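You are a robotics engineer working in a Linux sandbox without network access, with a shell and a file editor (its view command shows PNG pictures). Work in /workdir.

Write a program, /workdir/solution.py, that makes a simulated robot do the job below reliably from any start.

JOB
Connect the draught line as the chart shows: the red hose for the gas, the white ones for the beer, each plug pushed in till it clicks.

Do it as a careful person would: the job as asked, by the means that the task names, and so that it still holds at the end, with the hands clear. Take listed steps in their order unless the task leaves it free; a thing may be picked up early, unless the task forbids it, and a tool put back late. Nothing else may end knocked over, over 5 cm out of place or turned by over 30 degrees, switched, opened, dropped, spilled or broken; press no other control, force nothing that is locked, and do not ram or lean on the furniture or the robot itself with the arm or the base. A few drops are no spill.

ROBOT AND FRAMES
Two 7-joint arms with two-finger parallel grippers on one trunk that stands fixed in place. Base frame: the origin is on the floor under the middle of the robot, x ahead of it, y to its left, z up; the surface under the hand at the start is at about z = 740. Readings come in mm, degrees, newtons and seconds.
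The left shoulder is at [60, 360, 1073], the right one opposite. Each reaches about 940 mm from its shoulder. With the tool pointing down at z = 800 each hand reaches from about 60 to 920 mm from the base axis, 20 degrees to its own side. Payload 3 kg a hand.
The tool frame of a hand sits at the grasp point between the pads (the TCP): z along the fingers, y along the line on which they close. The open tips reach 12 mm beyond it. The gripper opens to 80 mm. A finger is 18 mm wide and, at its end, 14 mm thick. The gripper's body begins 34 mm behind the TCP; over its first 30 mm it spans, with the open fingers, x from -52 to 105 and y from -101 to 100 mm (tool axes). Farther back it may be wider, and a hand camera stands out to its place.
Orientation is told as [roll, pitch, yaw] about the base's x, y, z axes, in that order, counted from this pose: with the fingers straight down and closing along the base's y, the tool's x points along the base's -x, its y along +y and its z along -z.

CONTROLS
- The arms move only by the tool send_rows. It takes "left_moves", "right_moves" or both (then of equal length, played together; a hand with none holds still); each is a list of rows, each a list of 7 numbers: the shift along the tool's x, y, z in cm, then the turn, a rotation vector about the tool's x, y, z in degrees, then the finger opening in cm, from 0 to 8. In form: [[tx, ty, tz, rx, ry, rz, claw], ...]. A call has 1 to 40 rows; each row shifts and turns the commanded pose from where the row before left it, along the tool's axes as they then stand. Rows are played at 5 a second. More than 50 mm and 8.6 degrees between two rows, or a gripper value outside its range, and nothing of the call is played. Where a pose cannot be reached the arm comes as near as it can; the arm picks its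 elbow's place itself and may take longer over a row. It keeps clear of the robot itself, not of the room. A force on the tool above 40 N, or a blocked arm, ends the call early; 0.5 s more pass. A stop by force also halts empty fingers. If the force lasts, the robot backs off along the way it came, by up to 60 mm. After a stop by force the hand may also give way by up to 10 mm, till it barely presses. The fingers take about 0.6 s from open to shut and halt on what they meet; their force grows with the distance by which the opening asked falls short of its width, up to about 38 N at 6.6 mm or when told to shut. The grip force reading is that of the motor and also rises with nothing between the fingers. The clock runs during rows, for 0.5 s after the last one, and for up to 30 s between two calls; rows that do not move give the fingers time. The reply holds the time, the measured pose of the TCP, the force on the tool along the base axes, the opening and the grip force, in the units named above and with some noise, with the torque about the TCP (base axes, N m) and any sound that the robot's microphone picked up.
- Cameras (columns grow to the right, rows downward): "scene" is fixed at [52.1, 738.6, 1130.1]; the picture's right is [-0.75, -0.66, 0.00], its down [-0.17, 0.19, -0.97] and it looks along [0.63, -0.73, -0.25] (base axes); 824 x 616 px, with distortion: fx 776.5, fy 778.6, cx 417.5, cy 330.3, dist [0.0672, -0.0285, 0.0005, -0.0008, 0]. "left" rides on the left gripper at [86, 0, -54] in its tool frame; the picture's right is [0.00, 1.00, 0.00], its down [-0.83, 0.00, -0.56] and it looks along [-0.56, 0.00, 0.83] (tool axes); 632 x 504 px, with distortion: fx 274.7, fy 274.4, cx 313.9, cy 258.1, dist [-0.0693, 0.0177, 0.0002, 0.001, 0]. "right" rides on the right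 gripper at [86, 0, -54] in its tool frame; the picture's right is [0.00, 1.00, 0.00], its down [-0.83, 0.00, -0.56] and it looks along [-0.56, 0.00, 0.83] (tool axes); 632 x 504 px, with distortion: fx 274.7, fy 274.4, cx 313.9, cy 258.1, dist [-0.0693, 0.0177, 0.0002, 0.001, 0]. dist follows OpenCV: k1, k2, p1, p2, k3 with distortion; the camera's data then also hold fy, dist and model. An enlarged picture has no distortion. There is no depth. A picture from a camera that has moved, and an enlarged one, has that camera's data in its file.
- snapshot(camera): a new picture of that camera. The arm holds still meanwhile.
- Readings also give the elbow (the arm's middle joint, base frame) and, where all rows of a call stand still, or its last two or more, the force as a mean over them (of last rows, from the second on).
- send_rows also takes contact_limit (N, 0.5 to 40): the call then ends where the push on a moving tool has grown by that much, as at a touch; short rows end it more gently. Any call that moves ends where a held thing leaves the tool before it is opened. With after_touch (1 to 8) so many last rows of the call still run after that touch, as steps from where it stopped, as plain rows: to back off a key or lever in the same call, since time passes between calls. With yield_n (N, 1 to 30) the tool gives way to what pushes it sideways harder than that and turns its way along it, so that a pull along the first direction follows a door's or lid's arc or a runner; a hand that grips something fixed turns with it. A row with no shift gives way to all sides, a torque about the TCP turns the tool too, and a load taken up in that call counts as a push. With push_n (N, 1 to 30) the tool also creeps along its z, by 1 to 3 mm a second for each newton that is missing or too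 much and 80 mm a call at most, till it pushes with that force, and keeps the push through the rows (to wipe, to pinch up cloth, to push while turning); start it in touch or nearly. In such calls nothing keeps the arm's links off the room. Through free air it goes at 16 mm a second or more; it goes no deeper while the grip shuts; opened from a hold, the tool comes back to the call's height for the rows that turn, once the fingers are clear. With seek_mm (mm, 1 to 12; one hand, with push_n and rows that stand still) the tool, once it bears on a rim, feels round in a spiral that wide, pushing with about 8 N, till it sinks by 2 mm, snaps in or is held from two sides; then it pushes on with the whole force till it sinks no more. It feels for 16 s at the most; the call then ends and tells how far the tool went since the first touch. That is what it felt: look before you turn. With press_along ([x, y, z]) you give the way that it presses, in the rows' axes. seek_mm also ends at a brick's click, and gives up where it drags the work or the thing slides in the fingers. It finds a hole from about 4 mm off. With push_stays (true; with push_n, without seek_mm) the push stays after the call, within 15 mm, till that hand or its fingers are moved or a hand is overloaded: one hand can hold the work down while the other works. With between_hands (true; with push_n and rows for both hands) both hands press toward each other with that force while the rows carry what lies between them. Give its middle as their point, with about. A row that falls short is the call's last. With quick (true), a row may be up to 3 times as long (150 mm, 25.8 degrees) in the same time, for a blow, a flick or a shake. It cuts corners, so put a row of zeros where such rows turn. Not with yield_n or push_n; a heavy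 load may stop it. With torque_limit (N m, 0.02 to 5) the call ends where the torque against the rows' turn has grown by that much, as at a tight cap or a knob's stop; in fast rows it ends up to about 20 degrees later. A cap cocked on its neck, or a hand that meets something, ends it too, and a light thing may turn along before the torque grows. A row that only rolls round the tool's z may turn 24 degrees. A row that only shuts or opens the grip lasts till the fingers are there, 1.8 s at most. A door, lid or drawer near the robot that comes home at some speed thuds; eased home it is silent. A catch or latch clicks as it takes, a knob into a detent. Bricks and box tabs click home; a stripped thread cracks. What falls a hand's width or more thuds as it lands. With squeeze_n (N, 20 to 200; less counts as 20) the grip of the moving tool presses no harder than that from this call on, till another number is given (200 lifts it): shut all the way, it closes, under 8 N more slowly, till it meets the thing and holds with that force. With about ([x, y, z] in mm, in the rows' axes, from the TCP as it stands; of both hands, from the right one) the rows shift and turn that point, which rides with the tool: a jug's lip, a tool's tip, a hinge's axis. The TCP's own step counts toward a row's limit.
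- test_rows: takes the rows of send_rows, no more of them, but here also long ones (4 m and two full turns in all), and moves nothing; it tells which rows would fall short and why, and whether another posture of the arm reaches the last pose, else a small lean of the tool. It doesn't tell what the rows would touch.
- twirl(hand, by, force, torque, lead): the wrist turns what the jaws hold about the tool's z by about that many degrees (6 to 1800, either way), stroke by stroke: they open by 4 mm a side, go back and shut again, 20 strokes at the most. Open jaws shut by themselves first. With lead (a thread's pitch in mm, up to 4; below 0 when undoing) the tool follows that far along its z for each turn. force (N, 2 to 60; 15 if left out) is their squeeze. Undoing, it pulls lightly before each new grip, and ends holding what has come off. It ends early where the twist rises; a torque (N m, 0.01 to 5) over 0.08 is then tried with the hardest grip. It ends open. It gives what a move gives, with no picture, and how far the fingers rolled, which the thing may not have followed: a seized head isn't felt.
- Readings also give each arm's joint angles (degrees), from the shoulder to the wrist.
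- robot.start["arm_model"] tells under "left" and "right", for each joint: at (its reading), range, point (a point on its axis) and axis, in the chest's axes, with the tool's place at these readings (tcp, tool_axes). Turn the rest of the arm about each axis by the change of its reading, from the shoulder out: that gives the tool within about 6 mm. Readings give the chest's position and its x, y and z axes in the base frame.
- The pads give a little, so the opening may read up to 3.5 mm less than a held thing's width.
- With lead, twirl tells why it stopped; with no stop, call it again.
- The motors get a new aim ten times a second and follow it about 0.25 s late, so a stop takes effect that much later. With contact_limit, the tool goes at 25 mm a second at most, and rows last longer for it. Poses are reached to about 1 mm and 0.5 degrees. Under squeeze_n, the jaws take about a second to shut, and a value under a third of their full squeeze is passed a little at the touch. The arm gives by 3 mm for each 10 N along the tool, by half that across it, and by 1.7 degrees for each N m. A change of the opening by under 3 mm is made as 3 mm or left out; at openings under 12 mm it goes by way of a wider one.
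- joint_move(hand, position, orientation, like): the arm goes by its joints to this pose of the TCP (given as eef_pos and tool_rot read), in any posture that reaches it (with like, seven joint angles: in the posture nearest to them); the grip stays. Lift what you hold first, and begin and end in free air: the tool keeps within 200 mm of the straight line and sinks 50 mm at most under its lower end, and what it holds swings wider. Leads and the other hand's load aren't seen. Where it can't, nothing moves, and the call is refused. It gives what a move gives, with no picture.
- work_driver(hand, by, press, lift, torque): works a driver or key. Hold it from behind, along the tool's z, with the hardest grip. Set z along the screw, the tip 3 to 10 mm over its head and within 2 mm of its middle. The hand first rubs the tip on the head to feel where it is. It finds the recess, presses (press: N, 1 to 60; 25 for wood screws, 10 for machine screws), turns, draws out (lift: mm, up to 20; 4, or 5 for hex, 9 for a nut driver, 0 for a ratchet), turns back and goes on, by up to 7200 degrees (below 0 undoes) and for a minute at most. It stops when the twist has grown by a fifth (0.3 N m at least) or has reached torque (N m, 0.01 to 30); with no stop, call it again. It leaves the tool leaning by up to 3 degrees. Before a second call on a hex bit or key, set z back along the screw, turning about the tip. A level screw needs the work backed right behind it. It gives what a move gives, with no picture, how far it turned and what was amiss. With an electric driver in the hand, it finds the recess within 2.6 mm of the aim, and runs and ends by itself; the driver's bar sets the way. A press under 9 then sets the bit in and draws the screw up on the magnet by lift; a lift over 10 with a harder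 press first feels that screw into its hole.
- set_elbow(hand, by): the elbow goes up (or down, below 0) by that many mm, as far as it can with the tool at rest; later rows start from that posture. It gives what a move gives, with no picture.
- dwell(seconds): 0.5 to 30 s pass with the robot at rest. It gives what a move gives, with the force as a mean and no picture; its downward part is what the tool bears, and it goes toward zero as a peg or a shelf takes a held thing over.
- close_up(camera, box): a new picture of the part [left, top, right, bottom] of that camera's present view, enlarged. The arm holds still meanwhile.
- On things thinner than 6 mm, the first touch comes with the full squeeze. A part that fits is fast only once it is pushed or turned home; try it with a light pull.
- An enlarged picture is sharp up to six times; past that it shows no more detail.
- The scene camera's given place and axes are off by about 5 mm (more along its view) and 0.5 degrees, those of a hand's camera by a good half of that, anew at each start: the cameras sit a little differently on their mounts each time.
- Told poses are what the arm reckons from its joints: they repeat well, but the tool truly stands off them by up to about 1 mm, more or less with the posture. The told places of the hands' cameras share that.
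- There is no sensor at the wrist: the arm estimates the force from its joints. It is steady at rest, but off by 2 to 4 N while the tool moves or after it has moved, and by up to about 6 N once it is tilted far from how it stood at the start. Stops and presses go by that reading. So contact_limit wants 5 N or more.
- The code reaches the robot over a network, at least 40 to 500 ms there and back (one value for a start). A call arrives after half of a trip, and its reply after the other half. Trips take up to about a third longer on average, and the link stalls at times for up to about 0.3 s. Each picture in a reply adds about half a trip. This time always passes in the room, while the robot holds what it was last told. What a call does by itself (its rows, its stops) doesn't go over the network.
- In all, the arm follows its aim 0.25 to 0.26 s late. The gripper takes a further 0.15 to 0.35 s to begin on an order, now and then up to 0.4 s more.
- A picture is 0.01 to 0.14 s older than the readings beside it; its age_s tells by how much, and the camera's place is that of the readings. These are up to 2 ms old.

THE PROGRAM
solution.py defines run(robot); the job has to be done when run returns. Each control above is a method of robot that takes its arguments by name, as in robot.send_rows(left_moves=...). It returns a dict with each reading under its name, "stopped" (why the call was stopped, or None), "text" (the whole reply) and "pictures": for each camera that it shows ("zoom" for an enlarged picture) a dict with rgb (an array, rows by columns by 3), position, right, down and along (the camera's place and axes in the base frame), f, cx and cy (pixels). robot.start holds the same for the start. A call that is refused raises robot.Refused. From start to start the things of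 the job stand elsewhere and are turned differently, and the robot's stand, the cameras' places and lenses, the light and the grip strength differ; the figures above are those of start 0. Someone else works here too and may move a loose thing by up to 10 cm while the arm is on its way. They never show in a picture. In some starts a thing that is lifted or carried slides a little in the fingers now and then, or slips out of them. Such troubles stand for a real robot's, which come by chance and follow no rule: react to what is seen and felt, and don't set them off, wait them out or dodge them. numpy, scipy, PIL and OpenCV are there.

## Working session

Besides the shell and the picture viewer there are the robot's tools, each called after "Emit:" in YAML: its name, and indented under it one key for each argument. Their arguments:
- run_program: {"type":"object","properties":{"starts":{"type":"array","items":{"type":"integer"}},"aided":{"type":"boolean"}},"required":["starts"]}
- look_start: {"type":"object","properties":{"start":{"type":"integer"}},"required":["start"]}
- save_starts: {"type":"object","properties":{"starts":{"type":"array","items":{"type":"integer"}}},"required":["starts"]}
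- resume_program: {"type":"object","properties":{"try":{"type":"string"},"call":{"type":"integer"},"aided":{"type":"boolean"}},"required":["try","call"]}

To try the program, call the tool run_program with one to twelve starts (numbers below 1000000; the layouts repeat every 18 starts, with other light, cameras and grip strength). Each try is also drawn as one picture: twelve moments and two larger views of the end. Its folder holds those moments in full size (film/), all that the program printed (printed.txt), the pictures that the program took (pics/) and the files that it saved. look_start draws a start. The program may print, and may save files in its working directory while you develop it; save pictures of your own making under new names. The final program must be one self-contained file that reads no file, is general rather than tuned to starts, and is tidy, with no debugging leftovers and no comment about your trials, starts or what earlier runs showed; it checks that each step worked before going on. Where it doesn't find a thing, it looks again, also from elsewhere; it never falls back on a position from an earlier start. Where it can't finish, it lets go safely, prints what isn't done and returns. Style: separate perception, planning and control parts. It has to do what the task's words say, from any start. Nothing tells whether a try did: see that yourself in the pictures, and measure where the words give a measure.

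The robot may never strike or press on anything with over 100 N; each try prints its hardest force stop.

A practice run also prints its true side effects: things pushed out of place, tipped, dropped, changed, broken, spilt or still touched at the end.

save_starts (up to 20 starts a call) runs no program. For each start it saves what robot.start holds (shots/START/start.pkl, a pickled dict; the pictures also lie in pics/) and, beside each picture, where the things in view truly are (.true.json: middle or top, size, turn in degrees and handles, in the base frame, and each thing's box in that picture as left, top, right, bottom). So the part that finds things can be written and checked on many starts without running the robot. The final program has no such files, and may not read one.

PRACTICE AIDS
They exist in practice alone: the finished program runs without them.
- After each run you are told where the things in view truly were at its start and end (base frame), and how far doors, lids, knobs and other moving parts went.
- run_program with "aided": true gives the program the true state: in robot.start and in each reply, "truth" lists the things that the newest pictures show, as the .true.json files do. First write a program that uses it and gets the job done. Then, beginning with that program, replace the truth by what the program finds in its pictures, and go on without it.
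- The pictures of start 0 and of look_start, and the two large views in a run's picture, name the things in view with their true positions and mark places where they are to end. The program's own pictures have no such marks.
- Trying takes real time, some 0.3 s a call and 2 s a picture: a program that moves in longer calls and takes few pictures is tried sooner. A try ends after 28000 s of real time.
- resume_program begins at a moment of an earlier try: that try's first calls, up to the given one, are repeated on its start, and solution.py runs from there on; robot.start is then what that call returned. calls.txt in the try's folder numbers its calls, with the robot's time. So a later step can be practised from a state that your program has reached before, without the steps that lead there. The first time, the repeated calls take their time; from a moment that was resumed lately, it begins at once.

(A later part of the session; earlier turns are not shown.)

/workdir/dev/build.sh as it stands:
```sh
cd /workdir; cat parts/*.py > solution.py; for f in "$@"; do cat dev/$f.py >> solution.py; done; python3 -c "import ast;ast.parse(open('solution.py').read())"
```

View /workdir/view/m.png

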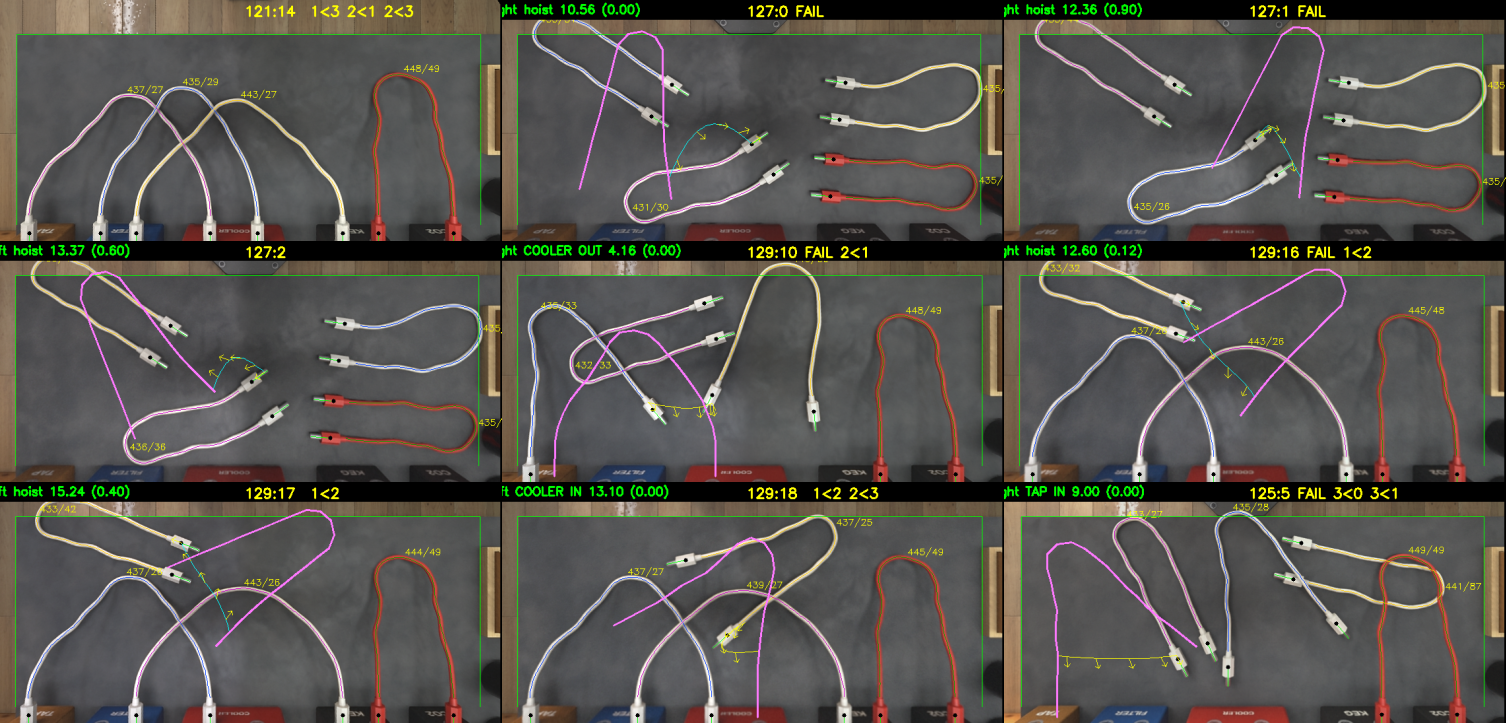

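```bash
cd /workdir && sh dev/build.sh && wc -l solution.py && awk 'length>120' solution.py | head && python -m pyflakes solution.py 2>&1 | head; grep -n -i "trial\|start \|run [0-9]\|debug\|open(\|pickle\|imwrite\|truth" solution.py | head -40
```

```text
2158 solution.py
python3.13: No module named pyflakes
1181:        """(side, start poses, costs) of taking the plug at `link` of each chain to `port`.
1213:            start = np.r_[pose[:2], arm.within_range(pose[2])]
1254:        starts = np.array([grip.start for grip in grips])
1427:    def judge(self, trials, springiness):
1429:        grips, controls = [grip for grip, _ in trials], np.array([controls for _, controls in trials])
1440:    def cheapest(self, trials, count):
1441:        return [trials[k] for k in np.argsort(self.judge(trials, 1.0)[0])[:count]]
1462:            controls = np.linspace(grip.start, grip.start - (60 if grip.kind == RAKE else 20) * X, 4)
1486:        trials = [(grip, self.first_guess(grip)) for grip in drawn]
1487:        best = self.cheapest(trials, draws // 12)
1489:            trials = [(grip, self.varied(grip, controls, amount)) for grip, controls in best for _ in range(6)]
1490:            best = self.cheapest(best + trials, len(best))
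1933:    start = hand.aim[0][2]
1936:            hand.shift(min(start + 5 - hand.aim[0][2], 0.0) * Z, step=20)
```

```bash
cd /workdir && sed -n 1,560p solution.py
```

```text
"""Connect the draught line as the chart on the wall shows.

Perception finds the sockets, the plugs and the run of each hose with the hand cameras.
Planning picks the next plug to push in, or a hose to pull clear, with a model of the hand
and of a hose that slides on the bench. Control carries that out and checks it.
Lengths are in mm and angles in degrees, in the base frame, unless said otherwise.
"""
import copy
import functools
import itertools
import re
from collections import Counter
from dataclasses import dataclass, field, replace

import cv2
import numpy as np
from scipy import ndimage, optimize
from scipy.spatial import cKDTree
from scipy.spatial.transform import Rotation

CHART = (("red", "CO2 OUT", "KEG GAS"),
         ("white", "KEG BEER", "FILTER IN"),
         ("white", "FILTER OUT", "COOLER IN"),
         ("white", "COOLER OUT", "TAP IN"))
# An appliance is known by its colour and its number of sockets; they are named left to right.
PORTS = {("black", 1): ("CO2 OUT",),
         ("black", 2): ("KEG GAS", "KEG BEER"),
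         ("red", 2): ("COOLER IN", "COOLER OUT"),
         ("blue", 2): ("FILTER IN", "FILTER OUT"),
         ("wood", 1): ("TAP IN",)}
COLOUR_OF = {port: colour for colour, *ports in CHART for port in ports}
MATE_OF = {a: b for _, *ports in CHART for a, b in (ports, ports[::-1])}

BENCH_Z = 740.0
RING_RADII = (7.6, 11.0)    # the grey ring round a socket
# A plug is measured along its axis from the middle of its eight-sided body.
PLUG_HALF = 13.0            # half the body's length
PLUG_RADIUS = 8.3
PLUG_TIP = 29.0             # end of the metal stem
STEM_RADIUS = 4.0
PLUG_TAIL = 24.0            # end of the collar, where the hose begins
HOSE_RADIUS = 3.0
HOSE_LENGTH = 434.0         # from collar to collar
DROOP = 250.0               # length of hose that hangs clear of the bench behind a socket

X, Y, Z = np.eye(3)
FINGERS_DOWN = np.diag([-1.0, 1.0, -1.0])


class Trouble(Exception):
    """A step did not work out."""


def ramp(value, low, high):
    return np.clip((value - low) / (high - low), 0.0, 1.0)


def heading(yaw):
    """Level unit vector(s) for a yaw."""
    a = np.radians(yaw)
    return np.stack([np.cos(a), np.sin(a), np.zeros_like(a)], axis=-1)


def yaw_of(v):
    return np.degrees(np.arctan2(v[..., 1], v[..., 0]))


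def wrap(angle):
    return (angle + 180.0) % 360.0 - 180.0


def hand_axes(yaw, tilt=0.0, roll=0.0):
    """Tool axes with the fingers tilted toward `yaw` and rolled about that direction."""
    angles = np.stack(np.broadcast_arrays(yaw, roll, np.negative(tilt)), axis=-1)
    turn = Rotation.from_euler("ZXY", angles.reshape(-1, 3), degrees=True).as_matrix()
    return turn.reshape(angles.shape + (3,)) @ FINGERS_DOWN


def arc_lengths(points):
    return np.r_[0.0, np.cumsum(np.linalg.norm(np.diff(points, axis=0), axis=1))]


def along_curve(points, at):
    """The points of a polyline at the given arc lengths."""
    s = arc_lengths(points)
    return np.stack([np.interp(at, s, c) for c in points.T], axis=-1)


# ---------------------------------------------------------------------------------------------
# Perception
# ---------------------------------------------------------------------------------------------

def sample(image, uv):
    """Bilinear samples of a one-channel image at (column, row) places."""
    return ndimage.map_coordinates(image, [uv[..., 1], uv[..., 0]], order=1, mode="constant")


class View:
    """A hand camera's picture, placed by the tool's pose and the camera's mount on the tool."""

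    def __init__(self, picture, tool_position, tool_axes, mount):
        self.picture, self.tool_position, self.tool_axes = picture, tool_position, tool_axes
        self.rgb = picture["rgb"]
        self.focal = np.array([picture["f"], picture.get("fy", picture["f"])])
        self.centre = np.array([picture["cx"], picture["cy"]])
        self.dist = np.array(picture.get("dist", np.zeros(5)), float)
        self.place(mount)

    def place(self, mount):
        """`mount` holds the camera's place in the tool frame and a small turn off its told axes."""
        self.position = self.tool_position + self.tool_axes @ mount[:3]
        told = np.array([self.picture[k] for k in ("right", "down", "along")], float)
        turn = Rotation.from_rotvec(self.tool_axes @ mount[3:], degrees=True)
        self.axes = (turn * Rotation.from_matrix(told.T)).as_matrix().T

    def project(self, points):
        q = (np.asarray(points) - self.position) @ self.axes.T
        x, y = (np.clip(q[..., i] / np.maximum(q[..., 2], 1.0), -2.0, 2.0) for i in (0, 1))
        k1, k2, p1, p2, k3 = self.dist
        r2 = x * x + y * y
        radial = 1 + r2 * (k1 + r2 * (k2 + r2 * k3))
        return np.stack([x * radial + 2 * p1 * x * y + p2 * (r2 + 2 * x * x),
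                         y * radial + 2 * p2 * x * y + p1 * (r2 + 2 * y * y)],
                        axis=-1) * self.focal + self.centre

    def rays(self, uv):
        seen = ((np.reshape(uv, (-1, 2)) - self.centre) / self.focal)[:, None]
        flat = cv2.undistortPointsIter(seen, np.eye(3), self.dist, None, None, (3, 30, 1e-8))[:, 0]
        d = np.c_[flat, np.ones(len(flat))] @ self.axes
        return d / np.linalg.norm(d, axis=1, keepdims=True)

    def rectify(self, origin, column_step, row_step, size):
        """The picture laid out on a plane; black where the plane is out of view."""
        rows, columns = np.mgrid[:size[1], :size[0]]
        uv = self.project(origin + columns[..., None] * column_step + rows[..., None] * row_step)
        return cv2.remap(self.rgb, uv.astype(np.float32), None, cv2.INTER_LINEAR).astype(np.float32)


def slide_to_plane(eye, points, axis, value):
    """Where the lines from `eye` through `points` meet the plane on which that axis has `value`."""
    d = points - eye
    return eye + d * ((value - eye[..., axis]) / d[..., axis])[..., None]


# --- Sockets ---

def find_filter(view):
    """Rough (x, y) of the foot of the blue filter's front, or None."""
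    image = cv2.GaussianBlur(view.rgb, (0, 0), 1.2).astype(float) + 4
    blue = (image[..., 2] > 1.3 * image[..., 0]) & (image[..., 2] > 1.1 * image[..., 1])
    labels, count = ndimage.label(ndimage.binary_opening(blue, np.ones((5, 5))))
    if not count:
        return None
    rows, columns = np.nonzero(labels == 1 + np.bincount(labels.ravel())[1:].argmax())
    if len(rows) < 500:
        return None
    spots = slide_to_plane(view.position, view.position + view.rays(np.c_[columns, rows]), 2, BENCH_Z)
    front = np.percentile(spots[:, 0], 1)
    return np.array([front, np.median(spots[spots[:, 0] < front + 25, 1])])


def colour_name(rgb):
    red, green, blue = rgb + 4.0
    if blue > 1.25 * red:
        return "blue"
    if red > 1.3 * blue and red - blue > 16:
        return "red" if green - blue < 0.25 * (red - blue) else "wood"
    return "black"


def find_rings(view, face_x):
    """Pixel place and surrounding colour of each socket ring on an upright face near `face_x`."""
    scale, half = 0.5, 29
    radius = np.hypot(*np.mgrid[-half:half + 1, -half:half + 1]) * scale
    inner, outer = RING_RADII
    pattern = ramp(radius, inner - 0.25, inner + 0.25) * ramp(radius, outer + 0.25, outer - 0.25)
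    origin = np.array([face_x, view.position[1] - 400, BENCH_Z + 130])
    image = view.rectify(origin, scale * Y, -scale * Z, (1600, 320))
    match = cv2.matchTemplate(image.min(axis=2), cv2.GaussianBlur(np.float32(pattern), (0, 0), 1.3),
                              cv2.TM_CCOEFF_NORMED)
    peaks = (match == ndimage.maximum_filter(match, 41)) & (match > 0.66)
    rings = []
    for v, u in np.argwhere(peaks[1:-1, 1:-1]) + 1:
        patch = image[v:v + 2 * half + 1, u:u + 2 * half + 1]
        if not patch.max(axis=2).all():
            continue
        du, dv = ((c - a) / (2 * (2 * b - a - c)) for a, b, c in (match[v, u - 1:u + 2], match[v - 1:v + 2, u]))
        spot = origin + scale * ((u + du + half) * Y - (v + dv + half) * Z)
        rings.append((view.project(spot), np.median(patch[radius > outer + 2], axis=0)))
    return rings


def ring_rays(views, face_x):
    """One record for each ring in each view: (side, view, ray, colour round it)."""
    return [(side, view, view.rays(uv)[0], rgb)
            for side in views for view in views[side] for uv, rgb in find_rings(view, face_x)]


def meet_face(seen, face_x):
    eyes = np.array([view.position for _, view, _, _ in seen])
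    return slide_to_plane(eyes, eyes + np.array([ray for _, _, ray, _ in seen]), 0, face_x)


def sweep_face(views, guess_x):
    """The x of the plane on which the rings of the several views fall together."""
    seen = [s for offset in (-30, 0, 30) for s in ring_rays(views, guess_x + offset)]
    if len(seen) < 10:
        raise Trouble("no sockets in view")

    def agreement(x):
        spots = meet_face(seen, x)
        return np.exp(-((spots[:, None] - spots) ** 2).sum(axis=2) / 50).sum()
    return max(np.arange(guess_x - 80, guess_x + 80, 2.0), key=agreement)


def name_sockets(ys, colours):
    """Port names of sockets that are listed from left to right."""
    groups = [[0]]
    for i in range(1, len(ys)):
        if colours[i] == colours[i - 1] and ys[i - 1] - ys[i] < 80:
            groups[-1].append(i)
        else:
            groups.append([i])
    names = [name for g in groups for name in PORTS.get((colours[g[0]], len(g)), (None,) * len(g))]
    if sorted(filter(None, names)) != sorted(COLOUR_OF):
        raise Trouble("not every socket was found")
    return names


def measure_sockets(views, mounts, guess_x):
    """Fit the row of sockets and both camera mounts to the rings seen from several poses.

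    Returns the sockets as each arm reckons them, {side: {port: place}}, and the mounts.
    """
    face_x = sweep_face(views, guess_x)
    seen = ring_rays(views, face_x)
    spots = meet_face(seen, face_x)
    level = np.median(spots[:, 2])
    order = [i for i in np.argsort(-spots[:, 1]) if abs(spots[i, 2] - level) < 12]
    groups = np.split(order, 1 + np.flatnonzero(-np.diff(spots[order, 1]) > 14))
    groups = [g for g in groups if len(g) >= 3]
    ys = [np.median(spots[g, 1]) for g in groups]
    names = name_sockets(ys, [colour_name(np.median([seen[i][3] for i in g], axis=0)) for g in groups])

    sides = list(views)
    used = [seen[i] for g in groups for i in g]
    socket = np.concatenate([[k] * len(g) for k, g in enumerate(groups)])
    arm = np.array([sides.index(s[0]) for s in used])
    eyes = np.array([s[1].position for s in used])
    axes = np.array([s[1].tool_axes for s in used])
    rays = np.array([s[2] for s in used])
    spread = np.tile([3.0, 3.0, 3.0, 0.3, 0.3, 0.3, 0.8, 0.8, 0.8], len(sides))

    def unpack(p):
        row = np.c_[np.full(len(ys), p[0]), p[2:2 + len(ys)], np.full(len(ys), p[1])]
        per_arm = p[2 + len(ys):].reshape(len(sides), 9)
        return row[None] + per_arm[:, None, 6:], per_arm[:, :6]

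    def residuals(p):
        places, change = unpack(p)
        shift, turn = (np.einsum("nij,nj->ni", axes, c) for c in (change[arm, :3], np.radians(change[arm, 3:])))
        miss = np.cross(places[arm, socket] - eyes - shift, rays + np.cross(turn, rays))
        return np.r_[miss.ravel() / 0.5, p[2 + len(ys):] / spread]

    fit = optimize.least_squares(residuals, np.r_[face_x, level, ys, 0 * spread], loss="soft_l1")
    if np.median(np.abs(fit.fun)) > 1.5:
        raise Trouble("the views of the sockets disagree")
    places, change = unpack(fit.x)
    return ({side: {name: place for name, place in zip(names, row) if name} for side, row in zip(sides, places)},
            {side: mounts[side] + c for side, c in zip(sides, change)})


# --- The bench from above ---

@dataclass
class End:
    """One end of a hose: a plug that lies loose, or one that sits in the socket `port`."""
    centre: np.ndarray
    yaw: float
    port: str = None
    doubt: float = 0.0
    pitch: float = 0.0
    pinned: bool = False    # the hose's other half lies across this one
    two_way: bool = False   # its stem touches a hose, so that it may as well point the other way

    @property
    def tail(self):
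        return self.centre - PLUG_TAIL * heading(self.yaw)

    @property
    def tip(self):
        pitch = np.radians(self.pitch)
        return self.centre + PLUG_TIP * (np.cos(pitch) * heading(self.yaw) + np.sin(pitch) * Z)


@dataclass(eq=False)
class Hose:
    """A hose from the collar of ends[0] on; ends[1] is None where that plug was not seen."""
    colour: str
    ends: tuple
    points: np.ndarray
    certainty: float = 0.0
    beneath: Counter = field(default_factory=Counter)   # the hoses that lie across this one, and how often

    @property
    def ports(self):
        return [end.port for end in self.ends if end and end.port]


def seated_end(port, place):
    return End(place - PLUG_HALF * X, 0.0, port)


def colour_maps(image, reach):
    """How white and how red each pixel is (0 to 1), in an image that is scaled to the mat's grey."""
    darkest = image.min(axis=2)
    ground = cv2.morphologyEx(cv2.blur(darkest, (3, 3)), cv2.MORPH_OPEN, np.ones((reach, reach), np.uint8))
    ground = np.clip(cv2.blur(ground, (reach, reach)), 0.6, 1.3)
    white = ramp(darkest / ground, 1.3, 1.7) * ramp(darkest / (image.max(axis=2) + 1e-3), 0.6, 0.72)
    red = ramp(image[..., 0] / (image[..., 1:].max(axis=2) + 0.1), 1.45, 1.95)
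    return {"white": white, "red": red}


class BenchMap:
    """The bench in front of the appliances at 1 mm a pixel, from pictures that share one viewpoint."""
    LEVEL = BENCH_Z + 5
    DEPTH = 400

    def __init__(self, tiles, face_x, y_range):
        self.eye = tiles[0].position
        self.face_x = face_x
        self.origin = np.array([face_x - self.DEPTH, y_range[0], self.LEVEL])
        size = (int(y_range[1] - y_range[0]), self.DEPTH + 40)
        total, weight = 0.0, 1e-6
        for tile in tiles:
            image = tile.rectify(self.origin, Y, X, size)
            inside = ndimage.binary_erosion(image.any(axis=2), iterations=2)
            mat = np.median(image[150:self.DEPTH - 20][inside[150:self.DEPTH - 20]], axis=0)
            share = ndimage.distance_transform_edt(inside)[..., None] ** 2
            total, weight = total + share * image / mat, weight + share
        self.image = np.float32(total / weight)
        self.shown = colour_maps(self.image, 31)
        self.maps = {colour: shown.copy() for colour, shown in self.shown.items()}
        for shown in self.maps.values():
            shown[self.DEPTH + 1:] = 0

    def pixel(self, points):
        return (slide_to_plane(self.eye, np.asarray(points), 2, self.LEVEL) - self.origin)[..., 1::-1]

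    def point(self, uv, z):
        flat = self.origin + uv[..., :1] * Y + uv[..., 1:] * X
        return slide_to_plane(self.eye, flat, 2, z)

    def free_area(self):
        """(front x, right y, left y) of the bare mat; edges or other things bound it."""
        image = cv2.blur(self.image, (3, 3))
        grey = (image.min(axis=2) > 0.8 * image.max(axis=2)) & (image[..., 1] > 0.5)
        free = (grey | (ndimage.maximum_filter(self.maps["red"], 7) > 0.5))[:self.DEPTH - 5]
        middle = free.shape[1] // 2

        def run_out(share, limit):
            stops = np.flatnonzero(ndimage.median_filter(share, 5) < limit)
            return stops[0] if len(stops) else len(share)
        front = len(free) - run_out(free[::-1, middle - 250:middle + 250].mean(axis=1), 0.7)
        share = free[front + 5:].mean(axis=0)
        right, left = middle - run_out(share[middle::-1], 0.6), middle + run_out(share[middle:], 0.8)
        return self.origin[0] + front, self.origin[1] + right, self.origin[1] + left

    def holds_plug(self, end, colour):
        """Whether a plug of that colour stands out of the socket, hard by the face."""
        body = end.centre + np.array([[u, v, 6.0] for u in (-10, -5, 0, 5) for v in (-4, 0, 4)])
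        return sample(self.shown[colour], self.pixel(body)).mean() > 0.6

    def evidence(self, colour):
        """The map of one colour, undecided where a hose of the other one may hide it."""
        other = self.maps["red" if colour == "white" else "white"]
        return np.maximum(self.maps[colour], 0.62 * ndimage.maximum_filter(other, 3))


def grid(us, vs):
    return np.array(list(itertools.product(us, vs)), float)


def find_plugs(bench, colour, seated):
    """Loose plugs of a colour, best first: a thick oblong with a hose at one end only."""
    own, shown = bench.maps[colour], bench.evidence(colour)
    body = grid(range(-10, 11, 4), range(-6, 7, 3))
    beside = np.r_[grid(range(-12, 13, 4), (-12.5, 12.5)), grid((-18, -22, 18, 22), (-8, 8))]
    behind, ahead = grid((-19, -23, -27, -31, -35, -39), (0,)), grid((35, 38, 41), (0,))
    shape = ((1.0, shown, body), (-0.6, own, beside), (0.15, shown, behind), (-0.1, own, ahead))
    edges = ((1.0, shown, np.r_[grid(range(-12, 13, 3), (-7, 7)), grid((-12, 12), (-5, -6, 5, 6))]),
             (-1.0, own, np.r_[grid(range(-12, 13, 3), (-10, 10)), grid((-15.5, 15.5), (-6.5, -7.5, 6.5, 7.5))]))

    def best_yaws(pattern, spots, yaws):
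        turns = [np.array([[np.sin(a), np.cos(a)], [np.cos(a), -np.sin(a)]]) for a in np.radians(yaws)]
        scores = np.array([sum(weight * sample(image, spots[:, None] + part @ turn).mean(axis=1)
                               for weight, image, part in pattern) for turn in turns])
        return scores.max(axis=0), yaws[scores.argmax(axis=0)]

    spots = np.argwhere(cv2.blur(own, (11, 11))[::2, ::2] > 0.55)[:, ::-1] * 2.0
    scores, yaws = best_yaws(shape, spots, np.arange(0, 360, 7.5))
    taken = [bench.pixel(point) for end in seated for point in (end.centre, end.tail)]
    plugs = []
    for i in np.argsort(-scores):
        if scores[i] < 0.82 or len(plugs) == 8:
            break
        if all(np.linalg.norm(spots[i] - t) > 15 for t in taken):
            near = spots[i] + grid(range(-5, 6), range(-5, 6))
            fits, turns = best_yaws(edges, near, yaws[i] + np.arange(-10, 11, 2.0))
            spot, yaw = near[fits.argmax()], turns[fits.argmax()]
            forward, backward = (best_yaws(shape, spot[None], yaw + np.array([turn]))[0][0] for turn in (0, 180))
            plugs.append(End(bench.point(spot, BENCH_Z + PLUG_RADIUS), wrap(yaw + 180 * (backward > forward)),
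                             doubt=1.0 - float(ramp(scores[i], 0.85, 1.03)), two_way=abs(forward - backward) < 0.12))
            taken += [spots[i], bench.pixel(plugs[-1].tail + 6 * heading(plugs[-1].yaw))]
    return plugs


def follow(shown, start, angle, goals, outside):
    """Beam search along a hose in the map.

    `goals` are (pixel, angle) at which it may end. Returns {goal index: [(cost, pixels)]};
    the index None stands for running off the mat or up an appliance.
    """
    step = 4.0
    turns = np.radians(np.arange(-21, 22, 3.5))
    place, angle, cost = start[None], np.array([angle]), np.zeros(1)
    history, arrivals = [], {}
    for n in range(1, int(1.2 * HOSE_LENGTH / step)):
        parent = np.repeat(np.arange(len(place)), len(turns))
        turn = np.tile(turns, len(place))
        angle = angle[parent] + turn
        ahead = np.c_[np.cos(angle), np.sin(angle)]
        across = ahead[:, ::-1] * [-1, 1]
        place = place[parent] + step * ahead
        far_left, left, middle, right, far_right = (sample(shown, place + k * across) for k in (-5, -1.8, 0, 1.8, 5))
        cost = (cost[parent] + 3.0 * (1 - (left + middle + right) / 3) ** 2
                + 0.15 * np.minimum(far_left, far_right) + (4.0 if n > 2 else 1.0) * turn ** 2)
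        order = np.argsort(cost)
        order = order[cost[order] < min(cost[order[0]] + 14, 45)]
        if not len(order):
            break
        cell = np.round(np.c_[place[order] / 1.3, angle[order] / 0.12]).astype(int) @ [1 << 24, 1 << 12, 1]
        order = order[np.sort(np.unique(cell, return_index=True)[1])]
        region = np.round(place[order] / 8).astype(int) @ [1 << 12, 1]
        by_region = np.argsort(region, kind="stable")
        rank = np.arange(len(order)) - np.searchsorted(region[by_region], region[by_region])
        order = order[np.sort(by_region[rank < 20])][:400]
        place, angle, cost = place[order], angle[order], cost[order]
        history.append((place, parent[order]))
        for k, (goal, goal_angle) in enumerate(goals):
            total = cost + ((place - goal) ** 2).sum(axis=1) / 8 + 8 * (1 - np.cos(angle - goal_angle))
            i = total.argmin()
            if total[i] - cost[i] < 6:
                arrivals.setdefault(k, []).append((total[i], n, i))
        off = np.flatnonzero(outside(place))
        if len(off):
            arrivals.setdefault(None, []).append((cost[off[0]], n, off[0]))

    def path(n, i):
        pixels = []
        for places, parents in history[n - 1::-1]:
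            pixels.append(places[i])
            i = parents[i]
        return np.array(pixels + [start])[::-1]
    return {k: [(c, path(n, i)) for c, n, i in found] for k, found in arrivals.items()}


def lift_trace(bench, pixels, first, last):
    """The trace in space: a loose hose lies on the bench, and a stiff one slopes down from a socket."""
    s = arc_lengths(pixels)
    z = np.full(len(s), BENCH_Z + HOSE_RADIUS)
    for end, distance in ((first, s), (last, s[-1] - s)):
        if end:
            reach = DROOP if end.port else 50.0
            rise = end.centre[2] - BENCH_Z - HOSE_RADIUS
            z = np.maximum(z, BENCH_Z + HOSE_RADIUS + rise * np.cos(np.pi / 2 * ramp(distance, 0, reach)) ** 2)
    return bench.point(pixels, z)


def pairings(joins, most):
    """Every choice among `joins`, {link: its plugs}, that uses no plug twice and at most so many in all."""
    yield ()
    joins = list(joins.items())
    for k, (link, plugs) in enumerate(joins):
        if len(plugs) <= most:
            for more in pairings({other: its for other, its in joins[k + 1:] if not its & plugs}, most - len(plugs)):
                yield (link,) + more


def trace_hoses(bench, colour, plugs, area, known):
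    """Join the plugs into hoses that are smooth, of the right length and cover what is seen.

    `known` are the hoses of the last look: plugs that have not moved likely keep their mates.
    """
    front, right, _ = area
    shown = bench.evidence(colour)
    two_way = [k for k, plug in enumerate(plugs) if plug.two_way]
    ends = plugs + [replace(plugs[k], yaw=wrap(plugs[k].yaw + 180)) for k in two_way]
    plug_of = list(range(len(plugs))) + two_way
    goals = []
    for end in ends:
        tail, centre = bench.pixel([end.tail, end.centre])
        goals.append((tail, np.arctan2(*(centre - tail)[::-1])))

    def outside(uv):
        x, y = bench.origin[0] + uv[:, 1], bench.origin[1] + uv[:, 0]
        return (y < right - 2) | (x < front - 2) | (x > bench.face_x - 1)

    def unmoved(end):
        return next((k for k, hose in enumerate(known) for old in hose.ends if old and hose.colour == colour
                     and np.linalg.norm(old.centre - end.centre) < 6 and abs(wrap(old.yaw - end.yaw)) < 20), None)

    links = {}
    for i, (tail, angle) in enumerate(goals):
        for j, found in follow(shown, tail, angle + np.pi, goals, outside).items():
            if j is not None and plug_of[j] == plug_of[i]:
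                continue
            key = (i, j) if j is None or i < j else (j, i)
            for cost, pixels in found:
                points = lift_trace(bench, pixels, ends[i], None if j is None else ends[j])
                excess = arc_lengths(points)[-1] - HOSE_LENGTH
                if j is None:
                    cost += 14 + max(excess, 0) / 4 - 0.02 * len(pixels)
                else:
                    cost += min((excess / 9) ** 2, abs(excess) / 3, 12 if outside(pixels).sum() > 5 else np.inf)
                    if ends[i].port and ends[j].port:
                        cost += -4 if MATE_OF[ends[i].port] == ends[j].port else 8
                    elif unmoved(ends[i]) is not None and unmoved(ends[j]) is not None:
                        former = [known[unmoved(ends[k])] for k in (i, j)]
                        trust = 2 + 0.5 * min(16, *(hose.certainty for hose in former))
                        cost += -trust if former[0] is former[1] else trust
                if cost < links.get(key, (np.inf,))[0]:
                    links[key] = (cost, pixels, points if key[0] == i else points[::-1])

    marks = np.argwhere(ndimage.binary_erosion(bench.maps[colour] > 0.6)[::2, ::2])[:, ::-1] * 2.0
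    for end in ends:
        axis = bench.pixel(end.centre + np.outer(np.arange(-20, 31, 5), heading(end.yaw)))
        marks = marks[cKDTree(axis).query(marks)[0] > 11]
    covers = {key: cKDTree(link[1]).query(marks)[0] < 4.5 for key, link in links.items()}
    joins = {key: {plug_of[k] for k in key if k is not None} for key in links}

    def total(choice):
        used = {k for key in choice for k in joins[key]}
        turned = sum(k is not None and k >= len(plugs) for key in choice for k in key)
        times = np.sum([covers[key] for key in choice], axis=0)
        return (sum(links[key][0] for key in choice) - 0.12 * (times > 0).sum() + 0.03 * (times > 1).sum()
                + 2 * turned + sum(25 * (1 - plug.doubt) for k, plug in enumerate(plugs) if k not in used))

    most = list(COLOUR_OF.values()).count(colour)
    ranked = sorted(((total(choice), choice) for choice in pairings(joins, most)), key=lambda r: r[0])
    lowest, best = ranked[0]
    return [Hose(colour, (ends[i], None if j is None else ends[j]), links[i, j][2],
                 next(cost for cost, c in ranked if (i, j) not in c) - lowest) for i, j in best]


def centre_line(bench, hose):
    """Pixels along the middle of a hose and its plugs, 1 mm apart."""
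    first, last = ([end.centre + PLUG_HALF * heading(end.yaw)] if end else [] for end in hose.ends)
    pixels = bench.pixel([*first, *hose.points, *last])
    return along_curve(pixels, np.arange(0, arc_lengths(pixels)[-1], 1.0))
```

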